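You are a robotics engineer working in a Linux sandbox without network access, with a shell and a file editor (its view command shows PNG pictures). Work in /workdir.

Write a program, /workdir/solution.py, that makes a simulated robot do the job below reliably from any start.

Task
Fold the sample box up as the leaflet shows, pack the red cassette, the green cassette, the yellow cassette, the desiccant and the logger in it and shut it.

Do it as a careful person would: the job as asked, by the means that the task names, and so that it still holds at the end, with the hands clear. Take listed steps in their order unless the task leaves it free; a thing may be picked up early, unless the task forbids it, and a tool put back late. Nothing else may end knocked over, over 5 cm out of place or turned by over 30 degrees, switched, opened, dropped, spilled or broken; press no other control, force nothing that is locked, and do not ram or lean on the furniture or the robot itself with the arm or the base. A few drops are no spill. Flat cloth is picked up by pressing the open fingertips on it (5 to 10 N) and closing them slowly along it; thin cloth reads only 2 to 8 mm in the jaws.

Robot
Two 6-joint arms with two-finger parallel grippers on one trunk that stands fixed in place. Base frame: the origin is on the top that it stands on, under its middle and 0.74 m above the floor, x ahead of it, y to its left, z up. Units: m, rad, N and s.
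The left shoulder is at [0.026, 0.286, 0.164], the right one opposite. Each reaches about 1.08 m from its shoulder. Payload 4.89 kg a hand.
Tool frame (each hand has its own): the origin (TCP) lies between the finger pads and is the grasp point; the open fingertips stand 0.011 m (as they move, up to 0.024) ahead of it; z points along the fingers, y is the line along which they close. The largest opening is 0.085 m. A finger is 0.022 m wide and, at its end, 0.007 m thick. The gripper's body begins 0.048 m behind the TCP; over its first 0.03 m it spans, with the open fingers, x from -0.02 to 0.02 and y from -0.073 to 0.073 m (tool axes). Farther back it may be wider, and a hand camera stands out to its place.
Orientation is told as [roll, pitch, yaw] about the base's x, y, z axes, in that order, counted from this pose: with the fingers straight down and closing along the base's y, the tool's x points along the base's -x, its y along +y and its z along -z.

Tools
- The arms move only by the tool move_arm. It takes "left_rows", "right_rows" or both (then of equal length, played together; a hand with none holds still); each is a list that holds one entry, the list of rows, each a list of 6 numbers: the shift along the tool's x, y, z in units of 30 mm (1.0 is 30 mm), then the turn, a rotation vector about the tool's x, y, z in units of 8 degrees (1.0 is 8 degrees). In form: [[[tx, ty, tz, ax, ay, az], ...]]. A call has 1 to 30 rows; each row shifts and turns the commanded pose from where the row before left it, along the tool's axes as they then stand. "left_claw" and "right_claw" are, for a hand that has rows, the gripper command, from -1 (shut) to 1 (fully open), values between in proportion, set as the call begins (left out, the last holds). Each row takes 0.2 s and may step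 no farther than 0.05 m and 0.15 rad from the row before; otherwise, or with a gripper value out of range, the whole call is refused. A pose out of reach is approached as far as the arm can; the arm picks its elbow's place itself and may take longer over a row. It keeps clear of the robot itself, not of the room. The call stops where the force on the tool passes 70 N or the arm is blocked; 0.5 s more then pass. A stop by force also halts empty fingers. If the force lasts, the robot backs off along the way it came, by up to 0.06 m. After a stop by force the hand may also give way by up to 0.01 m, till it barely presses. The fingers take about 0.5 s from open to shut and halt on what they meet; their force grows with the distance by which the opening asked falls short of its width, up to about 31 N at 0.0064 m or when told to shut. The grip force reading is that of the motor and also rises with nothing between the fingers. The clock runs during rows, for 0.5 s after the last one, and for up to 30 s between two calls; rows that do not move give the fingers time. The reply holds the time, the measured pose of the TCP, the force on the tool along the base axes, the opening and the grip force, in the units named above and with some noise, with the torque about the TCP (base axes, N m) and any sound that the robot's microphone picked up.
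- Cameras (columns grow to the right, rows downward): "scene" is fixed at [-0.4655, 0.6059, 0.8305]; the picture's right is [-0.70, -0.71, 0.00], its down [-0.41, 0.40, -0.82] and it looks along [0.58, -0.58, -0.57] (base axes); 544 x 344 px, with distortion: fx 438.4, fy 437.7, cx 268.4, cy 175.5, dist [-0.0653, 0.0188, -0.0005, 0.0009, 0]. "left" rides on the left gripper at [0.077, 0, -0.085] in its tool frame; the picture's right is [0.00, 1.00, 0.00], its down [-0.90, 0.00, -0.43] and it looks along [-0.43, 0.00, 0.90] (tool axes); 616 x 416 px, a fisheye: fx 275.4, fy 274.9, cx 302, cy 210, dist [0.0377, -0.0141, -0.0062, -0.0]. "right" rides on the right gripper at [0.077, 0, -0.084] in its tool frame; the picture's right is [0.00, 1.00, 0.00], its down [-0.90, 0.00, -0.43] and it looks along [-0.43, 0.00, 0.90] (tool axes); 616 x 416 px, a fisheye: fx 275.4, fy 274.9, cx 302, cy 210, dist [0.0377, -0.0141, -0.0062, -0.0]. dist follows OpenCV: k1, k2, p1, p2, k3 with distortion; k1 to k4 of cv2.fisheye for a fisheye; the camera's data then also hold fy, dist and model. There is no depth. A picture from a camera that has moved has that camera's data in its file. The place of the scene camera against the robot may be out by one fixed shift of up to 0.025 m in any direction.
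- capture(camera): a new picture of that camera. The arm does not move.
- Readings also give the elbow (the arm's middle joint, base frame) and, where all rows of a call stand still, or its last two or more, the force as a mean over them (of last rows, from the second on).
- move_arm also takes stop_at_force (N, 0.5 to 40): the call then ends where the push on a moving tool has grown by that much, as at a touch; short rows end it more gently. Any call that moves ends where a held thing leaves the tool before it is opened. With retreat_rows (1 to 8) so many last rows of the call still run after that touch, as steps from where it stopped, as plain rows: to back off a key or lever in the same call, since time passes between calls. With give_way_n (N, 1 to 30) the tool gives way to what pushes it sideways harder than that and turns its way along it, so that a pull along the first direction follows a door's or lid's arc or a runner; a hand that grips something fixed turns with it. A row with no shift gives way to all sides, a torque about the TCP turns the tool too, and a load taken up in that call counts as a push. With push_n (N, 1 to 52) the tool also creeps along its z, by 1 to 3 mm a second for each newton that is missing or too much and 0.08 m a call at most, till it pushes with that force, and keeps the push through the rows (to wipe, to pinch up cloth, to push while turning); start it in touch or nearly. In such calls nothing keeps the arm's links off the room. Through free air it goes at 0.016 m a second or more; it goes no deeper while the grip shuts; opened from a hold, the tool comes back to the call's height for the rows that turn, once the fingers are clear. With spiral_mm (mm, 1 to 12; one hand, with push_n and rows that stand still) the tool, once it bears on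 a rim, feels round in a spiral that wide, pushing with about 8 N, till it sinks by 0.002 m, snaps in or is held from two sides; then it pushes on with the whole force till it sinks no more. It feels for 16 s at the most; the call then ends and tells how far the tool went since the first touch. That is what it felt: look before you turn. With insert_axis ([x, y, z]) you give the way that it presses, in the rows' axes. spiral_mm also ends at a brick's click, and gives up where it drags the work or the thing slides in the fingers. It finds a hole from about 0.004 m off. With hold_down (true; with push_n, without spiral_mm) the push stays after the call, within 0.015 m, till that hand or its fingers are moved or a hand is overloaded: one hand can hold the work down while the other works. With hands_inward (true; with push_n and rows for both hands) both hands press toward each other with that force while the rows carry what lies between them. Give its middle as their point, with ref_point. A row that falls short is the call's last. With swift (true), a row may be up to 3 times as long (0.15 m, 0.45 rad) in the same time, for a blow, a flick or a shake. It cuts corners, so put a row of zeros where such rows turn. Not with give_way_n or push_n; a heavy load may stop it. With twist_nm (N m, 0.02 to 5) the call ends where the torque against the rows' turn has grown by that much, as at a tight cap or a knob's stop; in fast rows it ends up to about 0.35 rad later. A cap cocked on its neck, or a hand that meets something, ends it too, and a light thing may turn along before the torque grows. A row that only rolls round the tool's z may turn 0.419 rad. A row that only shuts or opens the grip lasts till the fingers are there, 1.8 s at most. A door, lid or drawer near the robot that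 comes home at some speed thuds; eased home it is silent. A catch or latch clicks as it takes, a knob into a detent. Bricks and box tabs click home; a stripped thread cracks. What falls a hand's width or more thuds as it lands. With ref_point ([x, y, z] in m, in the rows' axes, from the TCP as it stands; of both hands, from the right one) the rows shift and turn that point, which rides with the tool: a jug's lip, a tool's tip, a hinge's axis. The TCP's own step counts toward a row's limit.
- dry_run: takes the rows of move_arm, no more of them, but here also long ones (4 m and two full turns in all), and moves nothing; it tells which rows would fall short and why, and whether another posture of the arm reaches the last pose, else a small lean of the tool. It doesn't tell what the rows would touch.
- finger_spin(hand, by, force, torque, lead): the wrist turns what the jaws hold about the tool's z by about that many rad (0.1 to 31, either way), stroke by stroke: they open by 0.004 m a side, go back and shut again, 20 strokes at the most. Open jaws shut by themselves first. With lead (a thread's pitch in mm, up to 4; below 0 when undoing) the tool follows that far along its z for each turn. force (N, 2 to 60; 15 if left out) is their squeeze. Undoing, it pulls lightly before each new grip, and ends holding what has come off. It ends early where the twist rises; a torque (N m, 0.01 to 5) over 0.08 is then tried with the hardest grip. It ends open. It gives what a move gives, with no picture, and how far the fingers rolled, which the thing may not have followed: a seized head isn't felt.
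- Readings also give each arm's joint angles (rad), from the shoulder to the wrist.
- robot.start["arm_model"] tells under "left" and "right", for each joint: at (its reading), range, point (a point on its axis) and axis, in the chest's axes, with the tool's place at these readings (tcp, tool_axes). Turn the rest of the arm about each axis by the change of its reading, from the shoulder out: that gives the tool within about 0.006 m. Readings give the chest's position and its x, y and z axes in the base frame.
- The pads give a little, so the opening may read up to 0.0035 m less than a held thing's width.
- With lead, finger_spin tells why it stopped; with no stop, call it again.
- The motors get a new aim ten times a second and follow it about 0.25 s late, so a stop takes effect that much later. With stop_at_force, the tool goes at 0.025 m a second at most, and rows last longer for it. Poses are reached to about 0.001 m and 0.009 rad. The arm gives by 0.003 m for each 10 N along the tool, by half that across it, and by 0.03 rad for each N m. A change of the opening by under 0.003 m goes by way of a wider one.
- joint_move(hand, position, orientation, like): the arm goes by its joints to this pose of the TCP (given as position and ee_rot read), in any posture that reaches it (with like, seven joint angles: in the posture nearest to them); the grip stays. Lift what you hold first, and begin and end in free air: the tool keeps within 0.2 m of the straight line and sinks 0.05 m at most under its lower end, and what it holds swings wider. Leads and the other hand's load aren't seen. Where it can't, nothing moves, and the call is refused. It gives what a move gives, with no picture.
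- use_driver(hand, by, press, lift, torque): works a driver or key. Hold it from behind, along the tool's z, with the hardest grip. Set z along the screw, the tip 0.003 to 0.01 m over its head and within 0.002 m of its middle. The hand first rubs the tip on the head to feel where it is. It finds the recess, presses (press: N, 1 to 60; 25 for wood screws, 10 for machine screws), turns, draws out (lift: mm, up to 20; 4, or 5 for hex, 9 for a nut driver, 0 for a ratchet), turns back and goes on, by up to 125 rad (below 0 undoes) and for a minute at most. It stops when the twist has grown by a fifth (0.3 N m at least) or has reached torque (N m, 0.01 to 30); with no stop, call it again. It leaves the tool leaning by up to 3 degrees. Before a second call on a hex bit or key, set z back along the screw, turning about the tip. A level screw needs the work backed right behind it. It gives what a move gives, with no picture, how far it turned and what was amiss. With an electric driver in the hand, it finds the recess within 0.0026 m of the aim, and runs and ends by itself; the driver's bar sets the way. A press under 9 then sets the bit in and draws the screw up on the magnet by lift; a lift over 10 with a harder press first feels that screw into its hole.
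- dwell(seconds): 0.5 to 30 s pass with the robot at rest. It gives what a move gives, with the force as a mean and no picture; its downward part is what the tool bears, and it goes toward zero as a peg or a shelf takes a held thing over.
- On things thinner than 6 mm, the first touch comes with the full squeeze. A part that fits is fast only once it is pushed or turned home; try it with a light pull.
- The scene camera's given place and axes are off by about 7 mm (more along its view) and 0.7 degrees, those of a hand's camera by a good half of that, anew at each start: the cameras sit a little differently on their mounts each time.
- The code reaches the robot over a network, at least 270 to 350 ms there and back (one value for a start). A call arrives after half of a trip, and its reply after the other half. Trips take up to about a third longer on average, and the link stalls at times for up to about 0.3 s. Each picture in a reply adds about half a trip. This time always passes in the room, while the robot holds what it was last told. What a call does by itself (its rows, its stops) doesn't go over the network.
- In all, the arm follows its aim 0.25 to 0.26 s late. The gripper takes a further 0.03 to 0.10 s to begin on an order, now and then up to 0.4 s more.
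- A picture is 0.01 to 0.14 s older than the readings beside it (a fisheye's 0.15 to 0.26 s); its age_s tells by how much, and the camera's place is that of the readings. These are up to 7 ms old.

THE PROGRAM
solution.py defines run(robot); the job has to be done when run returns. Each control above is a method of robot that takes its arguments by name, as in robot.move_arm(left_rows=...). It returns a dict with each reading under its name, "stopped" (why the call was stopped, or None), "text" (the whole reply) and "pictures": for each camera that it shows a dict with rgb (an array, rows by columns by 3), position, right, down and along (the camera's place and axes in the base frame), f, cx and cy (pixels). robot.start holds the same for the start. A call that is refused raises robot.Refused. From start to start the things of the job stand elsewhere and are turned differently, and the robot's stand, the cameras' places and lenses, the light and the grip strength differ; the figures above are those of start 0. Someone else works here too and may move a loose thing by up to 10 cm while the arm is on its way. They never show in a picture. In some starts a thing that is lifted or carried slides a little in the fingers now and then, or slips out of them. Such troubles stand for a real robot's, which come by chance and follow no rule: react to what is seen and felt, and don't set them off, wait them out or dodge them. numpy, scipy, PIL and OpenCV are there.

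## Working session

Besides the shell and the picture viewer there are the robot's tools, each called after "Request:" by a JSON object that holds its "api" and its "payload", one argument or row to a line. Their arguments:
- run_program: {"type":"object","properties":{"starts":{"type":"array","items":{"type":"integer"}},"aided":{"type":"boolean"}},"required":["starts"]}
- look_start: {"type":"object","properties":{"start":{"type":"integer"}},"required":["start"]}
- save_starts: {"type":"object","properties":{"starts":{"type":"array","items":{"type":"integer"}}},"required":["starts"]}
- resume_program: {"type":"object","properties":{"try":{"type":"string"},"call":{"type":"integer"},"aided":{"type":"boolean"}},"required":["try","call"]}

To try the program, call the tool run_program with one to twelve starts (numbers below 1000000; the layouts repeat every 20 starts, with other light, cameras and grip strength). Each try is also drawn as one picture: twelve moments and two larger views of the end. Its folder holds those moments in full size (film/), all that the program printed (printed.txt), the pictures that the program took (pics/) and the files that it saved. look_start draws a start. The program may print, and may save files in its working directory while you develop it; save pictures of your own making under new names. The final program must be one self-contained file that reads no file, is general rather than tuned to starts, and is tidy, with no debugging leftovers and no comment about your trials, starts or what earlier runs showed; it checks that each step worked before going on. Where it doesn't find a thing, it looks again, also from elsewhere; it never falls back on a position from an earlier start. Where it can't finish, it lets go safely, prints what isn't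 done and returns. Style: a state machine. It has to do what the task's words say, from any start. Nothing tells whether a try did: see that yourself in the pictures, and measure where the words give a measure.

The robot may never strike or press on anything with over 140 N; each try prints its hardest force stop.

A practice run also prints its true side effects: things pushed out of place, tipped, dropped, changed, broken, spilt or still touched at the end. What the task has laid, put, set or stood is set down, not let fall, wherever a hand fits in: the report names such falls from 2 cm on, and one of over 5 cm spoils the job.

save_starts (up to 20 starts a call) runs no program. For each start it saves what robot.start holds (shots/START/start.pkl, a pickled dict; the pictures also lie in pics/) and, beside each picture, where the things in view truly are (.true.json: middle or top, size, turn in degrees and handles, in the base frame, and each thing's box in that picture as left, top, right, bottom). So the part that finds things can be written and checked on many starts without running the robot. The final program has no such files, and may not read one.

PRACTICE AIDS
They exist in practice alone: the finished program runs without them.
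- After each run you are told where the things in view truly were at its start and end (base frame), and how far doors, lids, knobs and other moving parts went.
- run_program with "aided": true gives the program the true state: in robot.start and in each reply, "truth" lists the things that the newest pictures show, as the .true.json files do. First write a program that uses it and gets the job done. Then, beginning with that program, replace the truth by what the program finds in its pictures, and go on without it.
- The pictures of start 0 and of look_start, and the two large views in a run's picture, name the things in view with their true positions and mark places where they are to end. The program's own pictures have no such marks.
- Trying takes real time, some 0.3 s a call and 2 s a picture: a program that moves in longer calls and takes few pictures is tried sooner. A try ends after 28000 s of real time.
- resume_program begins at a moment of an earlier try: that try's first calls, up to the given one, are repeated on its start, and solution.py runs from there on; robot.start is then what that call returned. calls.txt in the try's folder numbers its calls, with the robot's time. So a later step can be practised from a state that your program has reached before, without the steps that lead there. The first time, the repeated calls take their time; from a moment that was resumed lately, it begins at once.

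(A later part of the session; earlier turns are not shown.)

```bash
cd /workdir; cat src/e_arms.py src/f_job.py
```

```text
# ---------------------------------------------------------------- the arms

class Trouble(Exception):
    """A step did not go as planned; the state machine clears the hands and tries again."""


class Slipped(Trouble):
    """A carried thing has left the fingers."""


class Arms:
    """Moves the hands through poses, each a pair of the TCP's position and the tool's axes."""

    WRIST_BACK, BASE_ROOM = 0.25, 0.272

    def __init__(self, robot):
        self.robot = robot
        self.reply = robot.start
        self.bases = {hand: np.array(robot.start['arm_model'][hand]['point'][0][:2]) for hand in HANDS}
        self.opening = {hand: robot.start[f'{hand}_opening'] for hand in HANDS}
        self.mounts = {hand: np.zeros(6) for hand in HANDS}
        self.aim = {hand: self.pose(hand) for hand in HANDS}
        self.clicks = 0

    def pose(self, hand):
        return np.array(self.reply[f'{hand}_position']), tool_axes(self.reply[f'{hand}_ee_rot'])

    def tip(self, hand):
        position, axes = self.pose(hand)
        return position + axes[:, 2] * tip_ahead(self.width(hand))

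    def force(self, hand):
        return np.array(self.reply[f'{hand}_force'])

    def width(self, hand):
        return self.reply[f'{hand}_opening']

    def view(self, hand):
        return View(hand, self.robot.capture(camera=hand)['pictures'][hand], self.mounts[hand])

    def wait(self, seconds):
        self.reply = self.robot.dwell(seconds=seconds)

    @staticmethod
    def azimuth(hand, axes):
        """The camera's bearing, counted the way that this hand's wrist can turn."""
        middle = SIDES[hand] * np.radians(135)
        return middle + wrap(np.arctan2(axes[1, 0], axes[0, 0]) - middle)

    def between(self, hand, start, end):
        """A function from 0..1 to the poses on the way, and the angle turned on it."""
        a, b = self.azimuth(hand, start[1]), self.azimuth(hand, end[1])
        lean = yawed(-a) @ start[1]
        change = Rotation.from_matrix(lean.T @ yawed(-b) @ end[1]).as_rotvec()

        def at(t):
            return start[0] + (end[0] - start[0]) * t, yawed(a + (b - a) * t) @ lean @ turn(change * t)
        return at, abs(b - a) + np.linalg.norm(change)

    @staticmethod
    def rows(start, poses):
        rows = []
        for (p0, R0), (p1, R1) in zip([start] + poses, poses):
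            row = np.r_[R0.T @ (p1 - p0) / 0.03, Rotation.from_matrix(R0.T @ R1).as_rotvec() / np.radians(8)]
            rows.append(row.round(7).tolist())
        return rows

    def steps(self, paths, step, angle=0.14):
        """Cut the hands' paths, of equally many poses, into equally many small steps."""
        dense = {hand: [] for hand in paths}
        last = {hand: self.aim[hand] for hand in paths}
        for poses in zip(*paths.values()):
            legs = {hand: self.between(hand, last[hand], pose) for hand, pose in zip(paths, poses)}
            count = max(max(np.linalg.norm(pose[0] - last[hand][0]) / step, legs[hand][1] / angle) for hand, pose in zip(paths, poses))
            count = max(1, int(np.ceil(count - 1e-6)))
            for hand, pose in zip(paths, poses):
                dense[hand] += [legs[hand][0](k / count) for k in range(1, count + 1)]
                last[hand] = pose
        return dense

    def move(self, paths, step=0.04, still=0, openings=None, touch=None, carrying=False):
        """Run the hands along paths.  With touch (N) the move ends at such a push, and True is returned."""
        options = {} if touch is None else {'stop_at_force': touch}
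        for hand, opening in (openings or {}).items():
            self.opening[hand] = opening
            options[f'{hand}_claw'] = float(np.clip(opening / 0.0425 - 1, -1, 1))
        dense = {hand: poses + poses[-1:] * still for hand, poses in self.steps(paths, step).items()}
        while any(dense.values()):
            now = {hand: poses[:30] for hand, poses in dense.items()}
            rows = {f'{hand}_rows': [self.rows(self.aim[hand], poses)] for hand, poses in now.items()}
            self.reply = self.robot.move_arm(**rows, **options)
            text, stopped = self.reply['text'], self.reply['stopped']
            self.clicks += sum(line.count('click') for line in text.splitlines() if 'heard' in line)
            if not stopped and 'out of reach' not in text:
                self.aim.update({hand: poses[-1] for hand, poses in now.items()})
                dense = {hand: poses[30:] for hand, poses in dense.items()}
                continue
            self.aim.update({hand: self.pose(hand) for hand in paths})
            if not stopped:
                raise Trouble('a pose is out of reach')
            if 'left the tool' in stopped:
                if carrying:
                    raise Slipped(stopped)
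                return self.move({hand: poses[-1:] for hand, poses in paths.items()}, step, still, openings, touch)
            if touch is not None and 'as was asked' in stopped:
                return True
            self.aim = {hand: self.pose(hand) for hand in HANDS}
            raise Trouble(stopped)
        return False

    def go(self, hand, *poses, opening=None, **options):
        return self.move({hand: list(poses)}, openings=None if opening is None else {hand: opening}, **options)

    def shift(self, hand, by, **options):
        position, axes = self.aim[hand]
        return self.go(hand, (position + by, axes), **options)

    def grip(self, hand, opening, still=4):
        self.go(hand, self.aim[hand], opening=opening, still=still)

    def route(self, hand, goal, height):
        """Up to height, across and round the arm's own base, and down to goal."""
        def raised(pose):
            return np.r_[pose[0][:2], max(pose[0][2], height)], pose[1]

        def from_base(pose):
            return (pose[0] - self.WRIST_BACK * pose[1][:, 2])[:2] - self.bases[hand]

        start = raised(self.aim[hand])
        room = min(self.BASE_ROOM, np.linalg.norm(from_base(start)), np.linalg.norm(from_base(goal)))
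        leg = self.between(hand, start, raised(goal))[0]
        poses = []
        for t in np.linspace(0, 1, 5):
            position, axes = leg(t)
            out = from_base((position, axes))
            lack = max(0., (room + 0.006 * (0 < t < 1)) / np.linalg.norm(out) - 1)
            poses.append((position + np.r_[out * lack, 0], axes))
        return poses + [goal]

    def travel(self, goals, height=0.15, **options):
        self.move({hand: self.route(hand, goal, height) for hand, goal in goals.items()}, step=0.048, **options)

    def can_reach(self, hand, *poses):
        dense = self.steps({hand: list(poses)}, step=0.3, angle=1.2)[hand]
        return 'short' not in self.robot.dry_run(**{f'{hand}_rows': [self.rows(self.aim[hand], dense)]})['text']


# ---------------------------------------------------------------- the job

OTHER = {'left': 'right', 'right': 'left'}
WORK_X, WORK_Y = 0.325, 0.275      # the box and the hands need the table up to here
GRIP_HEIGHT, CARRY_HEIGHT = 0.014, 0.15


def pose(x, y, z, *lean):
    return np.array([x, y, z]), attitude(*lean)


def upright(hand, lean_x=0., lean_y=0.):
    """The hand's easiest attitude: its camera on its own side."""
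    return attitude(90 * SIDES[hand], lean_x, lean_y)


def leading_corner(axes, out):
    """The point of the shut fingertips (tool axes) that leads when they push against the direction out."""
    ahead, down = axes.T @ -np.asarray(out, float), axes.T @ -UP
    way = np.where(np.abs(ahead) > 0.05, ahead, down)
    return np.clip(way / 0.05, -1, 1) * [0.011, 0.007, 0]


def require(condition, complaint):
    if not condition:
        raise Trouble(complaint)


class Bench:
    """What is known of the box and the things, and the basic moves in the box's frame."""

    def __init__(self, robot):
        self.arms = Arms(robot)
        self.items = packing_list()
        self.box = self.clutter = None
        self.locked = False

    # ---- the box's frame

    def at(self, hand, point, axes, offset=(0, 0, 0), opening=None, box=None):
        """The pose that puts the fingertips' middle, plus offset (tool axes), on a point of the box's frame."""
        box = box or self.box
        frame = yawed(box['yaw'])
        ahead = tip_ahead(self.arms.opening[hand] if opening is None else opening)
        return [box['x'], box['y'], 0] + frame @ (np.asarray(point, float) - axes @ (offset + ahead * UP)), frame @ axes

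    def in_box(self, place):
        return (yawed(-self.box['yaw']) @ np.r_[place[:2] - np.array([self.box['x'], self.box['y']]), 0])[:2]

    def push(self, hand):
        """The force on the hand, in the box's axes."""
        return yawed(-self.box['yaw']) @ self.arms.force(hand)

    def step_by(self, hand, by, **options):
        return self.arms.shift(hand, yawed(self.box['yaw']) @ by, **options)

    def gently(self, hand, poses, step, limit=9.):
        """Go from pose to pose, feeling after each that nothing is jammed."""
        for goal in poses:
            self.arms.go(hand, goal, step=step, still=1)
            require(np.linalg.norm(self.arms.force(hand)) < limit, 'the card is jammed')

    # ---- looking

    def read_box(self, views, scans=None):
        """Fit the box to the views.  scans gives, for hinges that have moved, (expected angle, least, most)."""
        scans = scans or {}
        box = {**self.box, **{name: scan[0] for name, scan in scans.items()}}
        set_fast = [name for name in HINGES if self.locked and ('side' in name or 'ear' in name or 'wall' in name) and name != 'back wall']
        loose = {name: 8. if name in scans else 4. for name in HINGES if (box[name] or name in scans) and name not in set_fast}
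        for shift in (0, 0.03, 0.12):
            if shift:
                box = search_box(views, box, shift, 5 * shift, step=0.01 if shift < 0.1 else 0.02)
            box = fit_box(views, box, POSE_SPREADS)[0]
            for name, (expected, least, most) in scans.items():
                box[name] = min(np.arange(least, most + 1, 5.), key=lambda angle: 2 * abs(angle - expected)
                                + sum(view.mismatch({**box, name: angle}) for view in views))
            box, matched, errors = fit_box(views, box, {**POSE_SPREADS, **loose}, reaches=(9, 6, 4, 3))
            if matched > 0.55 and max(errors['x'], errors['y']) < 0.002:
                self.box = box
                return True
        return False

    def stand_back(self, side=0.):
        """Both hands go where their cameras overlook the box."""
        arms, y = self.arms, self.box['y']
        goals = {'left': pose(0.27 + side, min(y + 0.1, 0.21), 0.19 + side, 45 + 1000 * side, 10, 10),
                 'right': pose(0.27, max(y - 0.2 + side, -0.26), 0.2 + side, -45 - 1000 * side, 10, -5)}
        for hand in HANDS:
            arms.travel({hand: goals[hand]}, self.headroom(), still=1)
        arms.move({hand: [goals[hand]] for hand in HANDS}, still=2, openings={hand: 0.085 for hand in HANDS})

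    def headroom(self):
        return max(CARRY_HEIGHT, rim_points(self.box)[0][..., 2].max() + 0.05)

    def look(self, scans=None):
        """Find the box with both cameras, from a second place too if need be.  Returns the views."""
        views = []
        for side in (0., 0.04):
            self.stand_back(side)
            views += [self.arms.view(hand) for hand in HANDS]
            if self.read_box(views, scans):
                return views
        raise Trouble('the box is not to be seen as it should be')

    def glance(self, hand):
        """Check with one camera, from where it is, that the box has stayed; follow it if it has crept."""
        view = self.arms.view(hand)
        loose = {name: 3. for name in HINGES if self.box[name] and not self.locked}
        box, matched, _ = fit_box([view], self.box, {'x': 0.002, 'y': 0.002, 'yaw': 0.01, **loose}, reaches=(9, 6, 4, 3))
        if matched > 0.5:
            self.box = box
        else:
            found = search_box([view], self.box, 0.1, 0.5)
            require(view.mismatch(found) > 0.6 * view.mismatch(self.box), 'the box has moved')

    # ---- moves on the card

    def come_down(self, hand, point, axes, opening=0., offset=(0, 0, 0)):
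        """Go above a point and down to it; nothing should be in the way."""
        def over(z):
            return self.at(hand, [*point[:2], z], axes, offset, opening)
        self.arms.travel({hand: over(max(0.075, point[2]))}, self.headroom(), openings={hand: opening})
        require(not self.arms.go(hand, over(point[2]), touch=7), 'something is in the way of the fingers')

    def hold(self, hand, X, Y, axes, depth=0.012):
        """Press the card on the table with shut fingers."""
        self.come_down(hand, [X, Y, 0.014], axes)
        self.arms.go(hand, self.at(hand, [X, Y, 0.005 - depth], axes), step=0.004, still=2)
        require(self.push(hand)[2] > 8, 'the holding hand presses on nothing')

    def lift_off(self, hand):
        self.step_by(hand, [0, 0, 0.02], step=0.01)

    def slide(self, hand, point, axes, goal, step):
        """Take the card that the fingers have at point to goal (x, y, yaw)."""
        start = np.array([self.box[key] for key in POSE_SPREADS])
        boxes = [{**self.box, **dict(zip(POSE_SPREADS, start + (goal - start) * t))} for t in (0.25, 0.5, 0.75, 1)]
        self.arms.go(hand, *[self.at(hand, point, axes, box=box) for box in boxes], step=step, still=1)
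        self.box = boxes[-1]

    def bring_to(self, x, y, pinch_y, tolerance=0.006):
        """Carry the box by its left side to a place where both hands reach the next crease."""
        for _ in range(3):
            if np.hypot(self.box['x'] - x, self.box['y'] - y) < tolerance and abs(self.box['yaw']) < 0.05:
                return
            point = [SIDE_X + polar(0.02, self.box['left side'])[0], pinch_y, 0.028]
            self.come_down('left', point, upright('left'), opening=0.045)
            self.arms.go('left', self.at('left', point, upright('left'), opening=0), opening=0, still=4)
            if 0.001 < self.arms.width('left') < 0.008:
                self.slide('left', point, upright('left'), np.array([x, y, 0]), 0.02)
            self.arms.grip('left', 0.045, still=3)
            self.look()
        require(np.hypot(self.box['x'] - x, self.box['y'] - y) < 2 * tolerance, 'the box does not follow the hand')

    def crease_frame(self, hand, crease, out, axes):
        """A function for poses of the leading fingertip corner: so far out from a crease, so high."""
        crease, out = np.array([*crease, 0.]), np.array([*out, 0.])

        def place(distance, height, axes=axes):
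            return self.at(hand, crease + out * distance + height * UP, axes, leading_corner(axes, out), opening=0)
        return place

    def lift_edge(self, hand, crease, out, length, axes, force, top):
        """Push on the cut edge of a flat panel from the table and take it up by friction, to the angle top."""
        place = self.crease_frame(hand, crease, out, axes)
        self.come_down(hand, [*(np.array(crease) + np.array(out) * (length + 0.007)), 0.007], axes, offset=leading_corner(axes, [*out, 0]))
        self.arms.go(hand, place(length + 0.007, -0.002), step=0.002, still=1)
        stiffness = 3500.
        reach = length - force / stiffness
        for _ in range(4):
            self.arms.go(hand, place(reach, -0.002), step=0.003, still=2)
            felt = self.push(hand)[:2] @ out
            if felt > force - 2:
                break
            reach -= (force - felt) / stiffness
        require(felt > force / 2, 'the fingers do not meet the edge')
        self.arms.go(hand, *[place(*polar(reach, angle)) for angle in range(0, top + 1, 5)], step=0.01)
        return place

    def fold_panel(self, hand, crease, out, length, over, axes, second_axes=None, rest=0.):
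        """Start a panel by its edge, get under it and fold it past its place, to over, since it springs back."""
        arms = self.arms
        place = self.lift_edge(hand, crease, out, length, axes, 15, 40)
        axes = axes if second_axes is None else second_axes
        radius = length - 0.011

        def behind(angle):
            return place(*(polar(radius, angle) + polar(CARD / 2, angle - 90) + [0, CARD / 2]), axes)

        arms.go(hand, place(length + 0.008, 0.028), place(length + 0.008, 0.015, axes), place(length + 0.008, 0.0025, axes), step=0.015, still=1)
        arms.go(hand, place(length - 0.003, 0.0025, axes), *map(behind, np.linspace(25, over, int((over - 25) / 10) + 2)), step=0.01, still=2)
        if rest:
            arms.wait(rest)
        arms.go(hand, *map(behind, np.linspace(over, 100, 4)), place(0.015, radius + 0.005, axes), place(0.02, 0.09, axes), step=0.015)

    def fold_ear(self, hand, side, end):
        axes = upright(hand)

        def place(angle, behind=0.011, height=0.018):
            out, across = polar(0.042, angle), polar(behind, angle)
            return [side * (SIDE_X - out[1] + across[0]), end * (EAR_Y + out[0] + across[1]), height]

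        def sweep(*angles):
            return [self.at(hand, place(angle), axes) for angle in np.linspace(*angles)]

        self.come_down(hand, place(0, 0.035), axes)
        self.arms.go(hand, *sweep(0, 170, 15), step=0.012, still=5)
        self.arms.go(hand, *sweep(170, 80, 5), self.at(hand, place(80, 0.015, 0.09), axes), step=0.02)

    # ---- picking and placing, all by the left hand

    def others(self, item):
        return [other for other in self.items if other is not item and other.place is not None]

    @staticmethod
    def holding(item, place, azimuth, lean, level=0., width=None):
        """The pose that has the item at place between the pads, the hand leaning about their closing line."""
        axes = yawed(np.radians(azimuth)) @ attitude(0, lean)
        height = level + max(item.height - 0.017, 0.004 + 0.011 * abs(np.sin(np.radians(lean)))) + 0.006
        return np.r_[place, height] - axes[:, 2] * (tip_ahead(width or item.width) - 0.006), axes

    @staticmethod
    def above(goal, height=CARRY_HEIGHT):
        return np.r_[goal[0][:2], height], goal[1]

    def grasps(self, item, place, leans=(0, -6, 6, -11, 11, -16, 16, -22, 22, -28, 28), turned=None):
        """Ways to have the item at place, as (azimuth, lean, width), the least crowded first."""
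        ways = [(azimuth, item.width) for azimuth in range(0, 271, 15)]
        if item.oblong and turned is None:
            ways = [(np.degrees(item.yaw) % 90 + 90 * k, 0.056 if (k + np.degrees(item.yaw) // 90) % 2 else item.width) for k in range(-1, 4)]
        elif turned:
            ways = [(azimuth, turned) for azimuth, _ in ways]
        rated = []
        for azimuth, width in ways:
            for lean in leans:
                position, axes = self.holding(item, place, azimuth, lean, width=width)
                wrist = (position - Arms.WRIST_BACK * axes[:, 2])[:2] - self.arms.bases['left']
                if np.linalg.norm(wrist) < Arms.BASE_ROOM - 0.004 or not -25 < azimuth < 290:
                    continue
                crowding = self.clutter.crowding(position + hand_outline(width + 0.016) @ axes.T, self.others(item))
                awkward = (lean / 20) ** 2 + 0.3 * ((azimuth - 100) / 100) ** 2 + 2 * (width > item.width)
                rated.append((crowding * 1e6 + awkward, azimuth, lean, width))
        return [entry[1:] for entry in sorted(rated)]

    def gate(self, goal):
        """A pose above goal but back from the wall and the leaflet, where the hand is free to turn."""
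        position, axes = self.above(goal)
        free = np.array([min(position[0], self.clutter.wall - 0.12), max(position[1], 0.02) if position[0] > 0.28 else position[1], position[2]])
        return free, axes

    def go_over(self, goal, opening=None, carrying=False):
        arms = self.arms
        here = arms.aim['left']
        leaving = [self.above(here, max(here[0][2], CARRY_HEIGHT))]
        if here[0][2] < 0.2:
            leaving.append(self.gate(here))
        arms.go('left', *leaving, carrying=carrying)
        arms.go('left', *arms.route('left', self.gate(goal), CARRY_HEIGHT), self.above(goal), opening=opening, still=1, carrying=carrying)

    def reachable(self, item, place, ways):
        for azimuth, lean, width in ways[:40]:
            goal = self.holding(item, place, azimuth, lean, width=width)
            if self.arms.can_reach('left', *self.arms.route('left', self.gate(goal), CARRY_HEIGHT)[-2:], self.above(goal), goal):
                return azimuth, lean, width
        return None

    def level_of(self, item):
        return CARD if self.box and np.abs(self.in_box(item.place)).max() < SIDE_X else 0.

    def seek(self, item):
        """Look for an item all over the table."""
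        wall = self.clutter.wall
        last = np.clip(item.place, [0.2, 0.], [wall - 0.13, 0.25])
        self.go_over(pose(*last, CARRY_HEIGHT, 90), opening=0.085)
        views = []
        for goal in [pose(*last, 0.22, 90), pose(*last, 0.22, 180)] + self.survey_poses(wall):
            self.arms.travel({'left': goal}, 0.22, still=1)
            views.append(self.arms.view('left'))
            if len(views) > 1 and item.find(views, agreeing=2):
                return
        raise Trouble(f'the {item.name} is not to be seen')

    @staticmethod
    def survey_poses(wall):
        return [pose(wall - 0.13, 0., 0.32, 150), pose(wall - 0.085, 0.12, 0.24, 180, -5),
                pose(wall - 0.13, 0.34, 0.22, 170), pose(wall - 0.14, 0.12, 0.24, 60)]

    def pick(self, item):
        """Take an item up; returns the hand's lean and the width held."""
        arms, tried = self.arms, []
        for _ in range(7):
            planned = item.place
            way = self.reachable(item, planned, [way for way in self.grasps(item, planned)
                                                 if all(abs(way[0] - old[0]) > 20 or abs(way[1] - old[1]) > 7 for old in tried)])
            require(way, f'the {item.name} is out of reach')
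            azimuth, lean, width = way
            self.go_over(self.holding(item, planned, azimuth, lean, width=width), opening=min(width + 0.03, 0.085))
            yaw = item.yaw
            if not item.find([arms.view('left')], self.level_of(item), near=planned):
                self.seek(item)
                continue
            twist = np.degrees(wrap(2 * (item.yaw - yaw)) / 2) * item.oblong
            if np.linalg.norm(item.place - planned) > 0.008 or abs(twist) > 10:
                continue
            goal = self.holding(item, item.place, azimuth + twist, lean, self.level_of(item), width)
            arms.go('left', self.above(goal, goal[0][2] + 0.09), opening=width + 0.016, still=1)
            arms.go('left', goal, touch=4)
            if arms.pose('left')[0][2] < goal[0][2] + 0.007:
                arms.grip('left', 0)
                if abs(arms.width('left') - width) < 0.007:
                    return lean, width
                arms.grip('left', width + 0.016)
            else:
                tried.append(way)
        raise Trouble(f'the {item.name} cannot be grasped')

    def set_down(self, item, goal, width):
        """Carry the held item to goal, lower it till it stands and let go."""
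        arms = self.arms
        try:
            self.go_over(goal, carrying=True)
            require(arms.width('left') > 0.02, 'the fingers are empty')
        except Trouble:
            item.place = arms.tip('left')[:2]
            raise
        arms.go('left', self.above(goal, goal[0][2] + 0.065), carrying=True)
        item.place = goal[0][:2] + goal[1][:2, 2] * (tip_ahead(width) - 0.006)
        item.yaw = np.arctan2(goal[1][1, 1], goal[1][0, 1]) + np.pi / 2 * (width == item.width)
        arms.go('left', self.above(goal, goal[0][2] - 0.0015), touch=3, carrying=True)
        require(arms.pose('left')[0][2] < goal[0][2] + 0.014, f'the {item.name} meets something on its way down')
        arms.grip('left', width + 0.009)
        arms.go('left', self.above(goal))

    def park(self, item, lean, width):
        """Set the held item down on free table, outside the space that the box needs."""
        clutter = self.clutter
        places = clutter.places[::2, ::2][clutter.known[::2, ::2]]
        places = places[((places[:, 0] > WORK_X + 0.012) | (places[:, 1] > WORK_Y + 0.012)) & (places[:, 0] < clutter.wall - 0.075)
                        & (places[:, 1] > 0) & (places[:, 1] < 0.44) & (np.linalg.norm(places - self.arms.bases['left'], axis=1) > 0.285)]
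        posts = clutter.obstacles(self.others(item), 0.012)
        room = (np.linalg.norm(places[:, None] - posts[:, :2], axis=2) - posts[:, 2] - 0.2 * posts[:, 3]).min(1)
        rating = np.minimum(room, 0.055) - 0.03 * np.linalg.norm(places - [0.33, 0.3], axis=1)
        for place in places[np.argsort(-rating)[:60:6]]:
            way = self.reachable(item, place, self.grasps(item, place, [lean], width)[:6])
            if way:
                return self.set_down(item, self.holding(item, place, way[0], lean, width=width), width)
        raise Trouble('there is no free place on the table')
```

```bash
cd /workdir; cat src/g_states.py
```

```text
class Job(Bench):
    """The state machine.  Each state returns the name of the next; a state that meets Trouble is run again."""

    TRIES = 4

    def run(self):
        state, failures = 'survey', {}
        while state:
            try:
                state = getattr(self, state)()
            except (Trouble, self.arms.robot.Refused) as trouble:
                failures[state] = failures.get(state, 0) + 1
                print(f'{state}: {trouble}')
                self.let_go()
                if failures[state] >= self.TRIES:
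                    print(f'Not done: {state.replace("_", " ")} and what follows it.')
                    return
        print('The box is folded, packed and shut.')

    def let_go(self):
        """Put down what is held, loosen the fingers and draw both hands up."""
        arms = self.arms
        arms.aim = {hand: arms.pose(hand) for hand in HANDS}
        for hand in HANDS:
            try:
                if arms.opening[hand] == 0 and arms.width(hand) > 0.001:
                    if arms.width(hand) > 0.025:
                        arms.shift(hand, -UP * max(arms.tip(hand)[2] - 0.004, 0), touch=3)
                    arms.grip(hand, min(arms.width(hand) + 0.02, 0.085))
                arms.shift(hand, UP * max(0.2 - arms.pose(hand)[0][2], 0.01), step=0.015)
            except Trouble as trouble:
                print(f'drawing the {hand} hand up: {trouble}')

    def folded(self, name, least):
        return self.box[name] >= least

    # ---- getting ready

    def survey(self):
        """Find the blank and calibrate both cameras on it, then map the table."""
        arms = self.arms

        def views(hand, poses, height=0.19):
            taken = []
            for goal in poses:
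                arms.travel({hand: goal}, height, still=1)
                taken.append(arms.view(hand))
            return taken

        arms.travel({'left': pose(0.3, 0.15, 0.3, 180), 'right': pose(0.28, -0.13, 0.3, -180)}, 0.38, openings={hand: 0.085 for hand in HANDS})
        right = views('right', [pose(0.2, -0.13, 0.19, -180, 15), pose(0.16, -0.1, 0.19, -90), pose(0.2, -0.15, 0.19, -20)])
        self.rest_right()
        left = views('left', [pose(0.2, -0.13, 0.19, 180, 15), pose(0.16, -0.16, 0.19, 90), pose(0.2, -0.1, 0.19, 20)])
        box = search_box(left + right, flat_box(0.15, -0.12), 0.22, np.pi)
        box, matched, _ = fit_box(left + right, box, POSE_SPREADS, arms.mounts)
        require(matched > 0.7, 'the blank is not found')
        self.box = box
        left += views('left', [pose(0.24, 0.08, 0.22, 90), pose(0.33, -0.03, 0.24, 160), pose(0.36, 0.18, 0.22, 120), pose(0.37, 0.32, 0.24, 140)])
        wall = find_wall(left)
        left += views('left', self.survey_poses(wall), 0.22)
        for item in self.items:
            require(item.find(left + right, agreeing=2), f'the {item.name} is not found')
        self.clutter = Clutter(left, wall, self.items)
        return 'clear_the_way'

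    def rest_right(self):
        self.arms.travel({'right': pose(0.36, -0.35, 0.38, -90)}, 0.38)

    def clear_the_way(self):
        for item in self.items:
            if item.place[0] < WORK_X and item.place[1] < WORK_Y:
                self.park(item, *self.pick(item))
        self.go_over(pose(0.27, 0.1, CARRY_HEIGHT, 90), opening=0.085)
        return 'square_the_blank'

    def square_the_blank(self):
        """Slide the blank under the open fingertips to where both hands reach its left side."""
        goal, axes = np.array([0.1, -0.162, 0.]), upright('left')
        self.look()
        for _ in range(7):
            here = np.array([self.box[key] for key in POSE_SPREADS])
            if np.all(np.abs(here - goal) < [0.022, 0.02, 0.17]):
                return 'fold_left_side'
            aim = here + (goal - here) * [1.1, 1.1, 1.25]
            ends = [self.box, {**self.box, **dict(zip(POSE_SPREADS, aim))}]
            points = [(X, Y) for X in np.linspace(-0.06, 0.06, 7) for Y in (-0.06, -0.03, 0, 0.03, 0.06, 0.11)]
            point = min(points, key=lambda p: max(np.linalg.norm(self.at('left', [*p, 0], axes, box=box)[0][:2] - [0.17, -0.1]) for box in ends))
            self.come_down('left', [*point, 0.012], axes, opening=0.085)
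            self.arms.go('left', self.at('left', [*point, -0.003], axes), step=0.005, still=2)
            if abs(aim[2] - here[2]) > 0.15:
                self.slide('left', [*point, -0.003], axes, (here + aim) / 2 + [0, 0.04, 0], 0.012)
            self.slide('left', [*point, -0.003], axes, aim, 0.012)
            self.lift_off('left')
            self.box = search_box([self.arms.view('left')], {**self.box, **dict(zip(POSE_SPREADS, goal))}, 0.02, 0.2, 0.01)
            self.look()
        raise Trouble('the blank does not slide into place')

    # ---- the leaflet's steps

    def fold_left_side(self):
        self.hold('right', -0.035, 0.045, upright('right', -6))
        self.glance('left')
        self.fold_panel('left', (SIDE_X, 0.055), (1, 0), SIDE_LENGTH, 134, attitude(180, 0, 10), upright('left', 0, 10), rest=5)
        self.lift_off('right')
        self.look({'left side': (74, 0, 110)})
        require(self.folded('left side', 55), 'the left side has not come up')
        return 'fold_right_side'

    def fold_right_side(self):
        self.bring_to(0.16, -0.18, 0.05, 0.012)
        axes = attitude(-180, 0, -4)
        self.arms.travel({'right': self.at('right', [-0.14, 0.05, 0.12], axes)})
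        self.hold('left', 0.03, 0.06, upright('left', 8, 14))
        self.glance('right')
        self.fold_panel('right', (-SIDE_X, 0.055), (-1, 0), SIDE_LENGTH, 134, axes, rest=5)
        self.lift_off('left')
        self.look({'right side': (74, 0, 110)})
        require(self.folded('right side', 55), 'the right side has not come up')
        return 'fold_back_ears'

    def fold_ears(self, hand, end, sign, hold_y, depth):
        names = {side: f'{side} {end} ear' for side in SIDES}
        self.bring_to(0.165, -0.02, 0.05)
        self.hold(OTHER[hand], 0, hold_y, upright(OTHER[hand], 0, 14 * SIDES[OTHER[hand]]), depth)
        self.glance(hand)
        for side, name in names.items():
            if not self.folded(name, 55):
                self.fold_ear(hand, SIDES[side], sign)
        self.lift_off(OTHER[hand])
        self.look({name: (88, 0, 110) for name in names.values()})
        require(all(self.folded(name, 55) for name in names.values()), f'a {end} ear has not come in')

    def fold_back_ears(self):
        self.fold_ears('right', 'back', -1, 0.05, 0.008)
        return 'fold_front_ears'

    def fold_front_ears(self):
        self.fold_ears('left', 'front', 1, -0.045, 0.012)
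        return 'raise_front_wall'

    def raise_front_wall(self):
        arms, axes = self.arms, attitude(0, 5)
        self.bring_to(0.165, -0.02, -0.03, 0.009)
        self.hold('right', 0, -0.045, upright('right', 0, -14))
        self.glance('left')
        place = self.lift_edge('left', (0, END_Y), (0, 1), FRONT_LENGTH, upright('left', 5), 9, 30)
        arms.go('left', place(0.078, 0.055), place(0.069, 0.055), step=0.008, still=2)
        arms.go('left', place(0.1, 0.045), place(0.115, 0.035), place(0.115, 0.02, axes), place(0.115, 0.006, axes), step=0.015)
        arc = [(0.095, 15), (0.089, 30), (0.086, 45), (0.085, 60), (0.085, 75), (0.085, 90), (0.085, 105), (0.085, 112)]
        arms.go('left', place(0.105, 0.006, axes), *[place(*polar(*point) + [0, CARD / 2], axes) for point in arc], step=0.01, still=2)
        arms.go('left', place(0, 0.09, axes), place(0.05, 0.085, axes), place(0.08, 0.07, axes), place(0.1, 0.07, axes), step=0.02)
        self.lift_off('right')
        self.look({'front wall': (43, 0, 80)})
        require(self.folded('front wall', 22), 'the front wall has not come up')
        return 'roll_front_wall'

    def roll_front_wall(self):
        """Roll the front wall over the ears, pinch it flat and press its tabs home."""
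        arms, axes = self.arms, attitude(0)

        def inner_finger(point, opening, thickness=0.):
            offset = axes.T @ [0, -opening / 2 - thickness, 0]
            return self.at('left', [0, END_Y + point[0], point[1]], axes, offset, opening)

        def astride(Y, z, opening):
            return self.at('left', [0, Y, z], axes, opening=opening)

        # Pressing on the back ears draws the sides upright and holds the box.
        self.come_down('right', [0, -EAR_Y, 0.062], upright('right'), opening=0.085)
        arms.go('right', self.at('right', [0, -EAR_Y, 0.044], upright('right')), step=0.004, still=2)
        self.box.update({name: 90. for name in HINGES if 'side' in name or 'ear' in name})
        self.glance('left')
        start = self.box['front wall'] - 12
        self.come_down('left', [0, END_Y + 0.125 + 0.032, polar(0.085, start)[1]], axes, opening=0.05)
        sweep = [polar(0.085, angle) + [0, CARD / 2] for angle in np.linspace(start, 90, 5)]
        sweep += [polar(0.037, angle) + [-0.003, WALL] for angle in (110, 130, 150, 170)]
        arms.go('left', *[inner_finger(point, 0.05, 0.007) for point in sweep], step=0.01)
        for angle, opening in ((190, 0.05), (205, 0.045), (220, 0.04), (235, 0.032), (250, 0.024), (260, 0.016)):
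            arms.go('left', inner_finger(polar(0.034, angle) + [-0.0075, WALL], opening), opening=opening, step=0.005, still=2)
        arms.go('left', astride(END_Y - 0.014, 0.02, 0.032), opening=0.032, still=2)
        arms.go('left', astride(END_Y - 0.014, 0.007, 0.032), step=0.005, still=2)
        arms.go('left', astride(END_Y - 0.008, 0.006, 0.01), opening=0, step=0.003, still=4)
        arms.go('left', astride(END_Y - 0.003, 0.006, 0.01), step=0.003, still=4)
        require(0.006 < arms.width('left') < 0.012, 'the inner wall has not come down')
        arms.grip('left', 0.04, still=2)
        self.step_by('left', [0, 0, 0.08])
        self.box.update({'front wall': 90., 'wall top': 90., 'inner wall': 90.})
        self.locked = True
        return 'press_tabs'

    def press_tabs(self):
        arms, axes = self.arms, attitude(0, 5)
        for X in (0, 0.04, -0.04):
            self.come_down('left', [X, END_Y - 0.005, 0.062], axes)
            arms.go('left', self.at('left', [X, END_Y - 0.005, 0.046], axes), step=0.003, still=3)
            self.step_by('left', [0, 0, 0.04])
            if arms.clicks >= 2:
                break
        self.lift_off('right')
        self.look()
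        require(arms.clicks >= 2, 'the tabs have not clicked home')
        return 'crease_back_wall'

    def crease_back_wall(self):
        """With the lid held flat, swing the tray up against the back wall, and lay it down again."""
        arms, axes, length = self.arms, upright('left', 12), 2 * END_Y + CARD / 2
        self.bring_to(0.168, 0.1, -0.03)
        self.hold('right', 0.03, -0.24, upright('right', 4, -4))
        self.glance('left')
        place = self.lift_edge('left', (0.03, -END_Y), (0, 1), length, axes, 10, 40)
        rising = ((48, 0.004), (55, 0.006), (62, 0.011), (70, 0.019), (80, 0.023), (93, 0.023))
        arms.go('left', *[place(*polar(length - inward, angle)) for angle, inward in rising], step=0.012, still=4)
        arms.go('left', *[place(*polar(length - 0.021, angle)) for angle in (80, 70, 60, 50, 40)], place(0.17, 0.09), place(0.19, 0.09), step=0.012)

        def on_wall_top(angle, gap=0.):
            Y, z = polar(0.17, angle) + polar(WALL + gap, angle + 90) + [-END_Y, CARD / 2]
            return self.at('left', [0.03, Y, z], axes)

        arms.go('left', place(0.19, 0.19), on_wall_top(45, 0.01))
        arms.go('left', *map(on_wall_top, range(40, -1, -10)), step=0.015, still=3)
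        arms.go('left', *map(on_wall_top, (10, 20, 35)), step=0.015)
        self.lift_off('right')
        self.look({'back wall': (2, 0, 20)})
        return 'fold_left_wing'

    def fold_left_wing(self):
        self.bring_to(0.138, 0.11, -0.03)
        self.hold('right', -0.05, -0.232, upright('right', -10))
        self.glance('left')
        self.fold_panel('left', (WING_X, -0.228), (1, 0), WING_LENGTH, 160, attitude(180, 0, 10), upright('left', 0, 10), rest=5)
        self.lift_off('right')
        self.look({'left wing': (88, 0, 120)})
        require(self.folded('left wing', 72), 'the left wing has not come in')
        return 'fold_right_wing'

    def fold_right_wing(self):
        self.bring_to(0.138, 0.11, -0.03, 0.009)
        axes = attitude(-180, 0, -4)
        self.arms.travel({'right': self.at('right', [-0.14, -0.232, 0.12], axes)})
        self.hold('left', 0.035, -0.228, upright('left', 8, 14))
        self.glance('right')
        self.fold_panel('right', (-WING_X, -0.232), (-1, 0), WING_LENGTH, 160, axes, rest=5)
        self.lift_off('left')
        self.look({'right wing': (88, 0, 120)})
        require(self.folded('right wing', 72), 'the right wing has not come in')
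        return 'fold_flap'

    def fold_flap(self):
        """The flap is creased only partly: its spring against the front wall is what keeps the lid down."""
        self.bring_to(0.175, 0.1, -0.03)
        self.hold('left', 0, -0.165, upright('left', 4, 10))
        self.glance('right')
        self.fold_panel('right', (0.03, FLAP_Y), (0, -1), FLAP_LENGTH, 118, upright('right', 15))
        self.lift_off('left')
        self.look({'flap': (57, 0, 100)})
        require(self.folded('flap', 40), 'the flap has not come up')
        return 'pack'

    # ---- packing

    def packed(self, item):
        X, Y = self.in_box(item.place)
        reach = np.abs(item.shape @ yawed(item.yaw - self.box['yaw']).T).max(0)[:2] if item.oblong else [item.width / 2] * 2
        return abs(X) + reach[0] < 0.074 and -0.081 < Y - reach[1] and Y + reach[1] < 0.056

    def pack(self):
        for item in self.items:
            while not self.packed(item):
                lean, width = self.pick(item)
                if abs(lean) > 12 or width != item.width:
                    self.park(item, lean, width)
                    continue
                slot = self.at('left', [*item.slot, 0], attitude(0))[0][:2]
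                self.set_down(item, self.holding(item, slot, np.degrees(self.box['yaw']), lean, CARD), width)
        views = []
        for goal in (self.at('left', [-0.03, -0.01, 0.16], attitude(0)), self.at('left', [0, -0.04, 0.16], upright('left'))):
            self.arms.travel({'left': goal}, openings={'left': 0.085}, still=2)
            views.append(self.arms.view('left'))
        for item in self.items:
            if not item.find(views, CARD, near=item.place):
                self.seek(item)
        require(all(map(self.packed, self.items)), 'not everything is in its place in the box')
        return 'shut'

    # ---- shutting

    def shut(self):
        self.look()
        self.bring_to(0.175, 0.105, -0.03, 0.012)
        self.pinch_front()
        self.start_lid()
        self.raise_lid()
        self.tuck_flap()
        self.box.update({'back wall': 89., 'lid': 91., 'flap': 88.})
        self.arms.wait(5)
        self.look({'lid': (90, 30, 90)})
        require(self.folded('lid', 84), 'the lid has not stayed shut')
        self.arms.move({hand: [self.above(self.arms.aim[hand], 0.3)] for hand in HANDS})
        return None

    def pinch_front(self):
        arms, axes = self.arms, attitude(0, 30)
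        arms.travel({'left': self.at('left', [0.075, EAR_Y, 0.085], axes, opening=0)}, openings={'left': 0.04})
        require(not arms.go('left', self.at('left', [0.045, EAR_Y, 0.03], axes, opening=0), touch=7), 'something is in the way of the fingers')
        arms.grip('left', 0)
        require(0.006 < arms.width('left') < 0.014, 'the front wall is not in the fingers')
        self.glance('right')

    def start_lid(self):
        """Lift the lid by a fingertip on its flap, so that it stays up far enough to get under."""
        axes, length = upright('right', 15), -END_Y - FLAP_Y + CARD / 2 - 0.001
        place = self.crease_frame('right', (0.035, -END_Y), (0, -1), axes)

        def on_flap(angle, gap=0.):
            return place(*(polar(length + gap, angle) + polar(0.018, angle + 90) + [0, CARD / 2]))

        self.arms.travel({'right': on_flap(2, 0.045)}, openings={'right': 0})
        self.arms.go('right', on_flap(2), step=0.008, still=1)
        self.gently('right', map(on_flap, range(10, 89, 13)), 0.012)
        self.arms.go('right', *map(on_flap, range(78, 29, -8)), on_flap(26, 0.04), step=0.012, still=2)

    def raise_lid(self):
        """Push the back wall up by way of the lid, and the lid on over the box."""
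        arms = self.arms
        place = self.crease_frame('right', (0.02, -END_Y), (0, -1), upright('right', 12))

        def under(angle, gap=0.):
            return place(*(polar(-END_Y - FLAP_Y, angle) + [gap, -0.022]))

        def behind(angle):
            part = min(angle / 60, 1)
            axes = upright('right', 12 - 12 * part, -15 * part)
            Y, z = polar(0.14 - 0.03 * part, 90 - angle) + polar(CARD / 2, 180 - angle) + [-END_Y, WALL]
            return self.at('right', [0, Y, z], axes, leading_corner(axes, [0, -1, 0]))

        arms.go('right', under(15, 0.04), under(15, 0.002))
        arms.go('right', *map(under, range(25, 86, 10)), step=0.015)
        self.gently('right', map(behind, (5, 15, 25, 35)), 0.01)
        arms.grip('left', 0.04)
        arms.shift('left', -0.06 * arms.aim['left'][1][:, 2])
        arms.go('left', self.at('left', [0.07, 0.14, 0.15], upright('left', 18, 10), opening=0), opening=0)
        self.gently('right', map(behind, (45, 55, 60, 65)), 0.01)
        self.box.update({'back wall': 90., 'lid': 62.})
        view = arms.view('left')
        box, matched, _ = fit_box([view], self.box, {'x': 0.003, 'y': 0.008, 'yaw': 0.02, 'lid': 4., 'flap': 6.})
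        require(matched > 0.5 and box['lid'] > 45, 'the lid has not come over')
        self.box = box

    def tuck_flap(self):
        """The left fingertip bends the flap in and takes it down behind the front wall; the right one backs the box."""
        arms, X = self.arms, 0.025
        axes, back = upright('left', 18, 10), upright('right', 0, -15)

        def on_flap(lid, flap, along=0.018):
            Y, z = [-END_Y, WALL] + polar(LID_LENGTH, lid) + polar(along, lid - flap) + polar(CARD / 2, lid - flap + 90)
            return self.at('left', [X, Y, z], axes, leading_corner(axes, [0, 1, 0]) * [1, 0, 0])

        def behind(Y, z):
            return self.at('right', [X, Y, z], back, leading_corner(back, [0, -1, 0]) * [1, 0, 0])

        arms.go('left', on_flap(28, 30, 0.025))
        self.gently('left', [on_flap(28, 66)], 0.004)
        self.step_by('right', [0, -0.015, 0.015], step=0.005)
        arms.go('right', behind(-0.11, 0.1), behind(-0.11, 0.04))
        self.gently('right', [behind(-END_Y - 0.001, 0.04)], 0.004)
        self.gently('left', [on_flap(*angles) for angles in ((28, 80), (26, 92), (22, 104), (18, 106), (14, 106), (11, 104), (9, 102), (7.5, 100))], 0.004, 12)
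        self.step_by('left', [0, 0.012, 0.001], step=0.002, still=2)
        self.step_by('left', [0, 0.012, 0.01], step=0.005)
        arms.go('left', self.at('left', [X, 0.11, 0.11], axes), self.at('left', [X, 0.06, 0.11], axes), step=0.02)
        arms.go('left', self.at('left', [X, 0.06, 0.054], axes), touch=8, step=0.004)
        arms.wait(2)
        self.step_by('right', [0, -0.02, 0], step=0.005)
        self.step_by('left', [0, 0, 0.03], step=0.004)


def run(robot):
    Job(robot).run()
```

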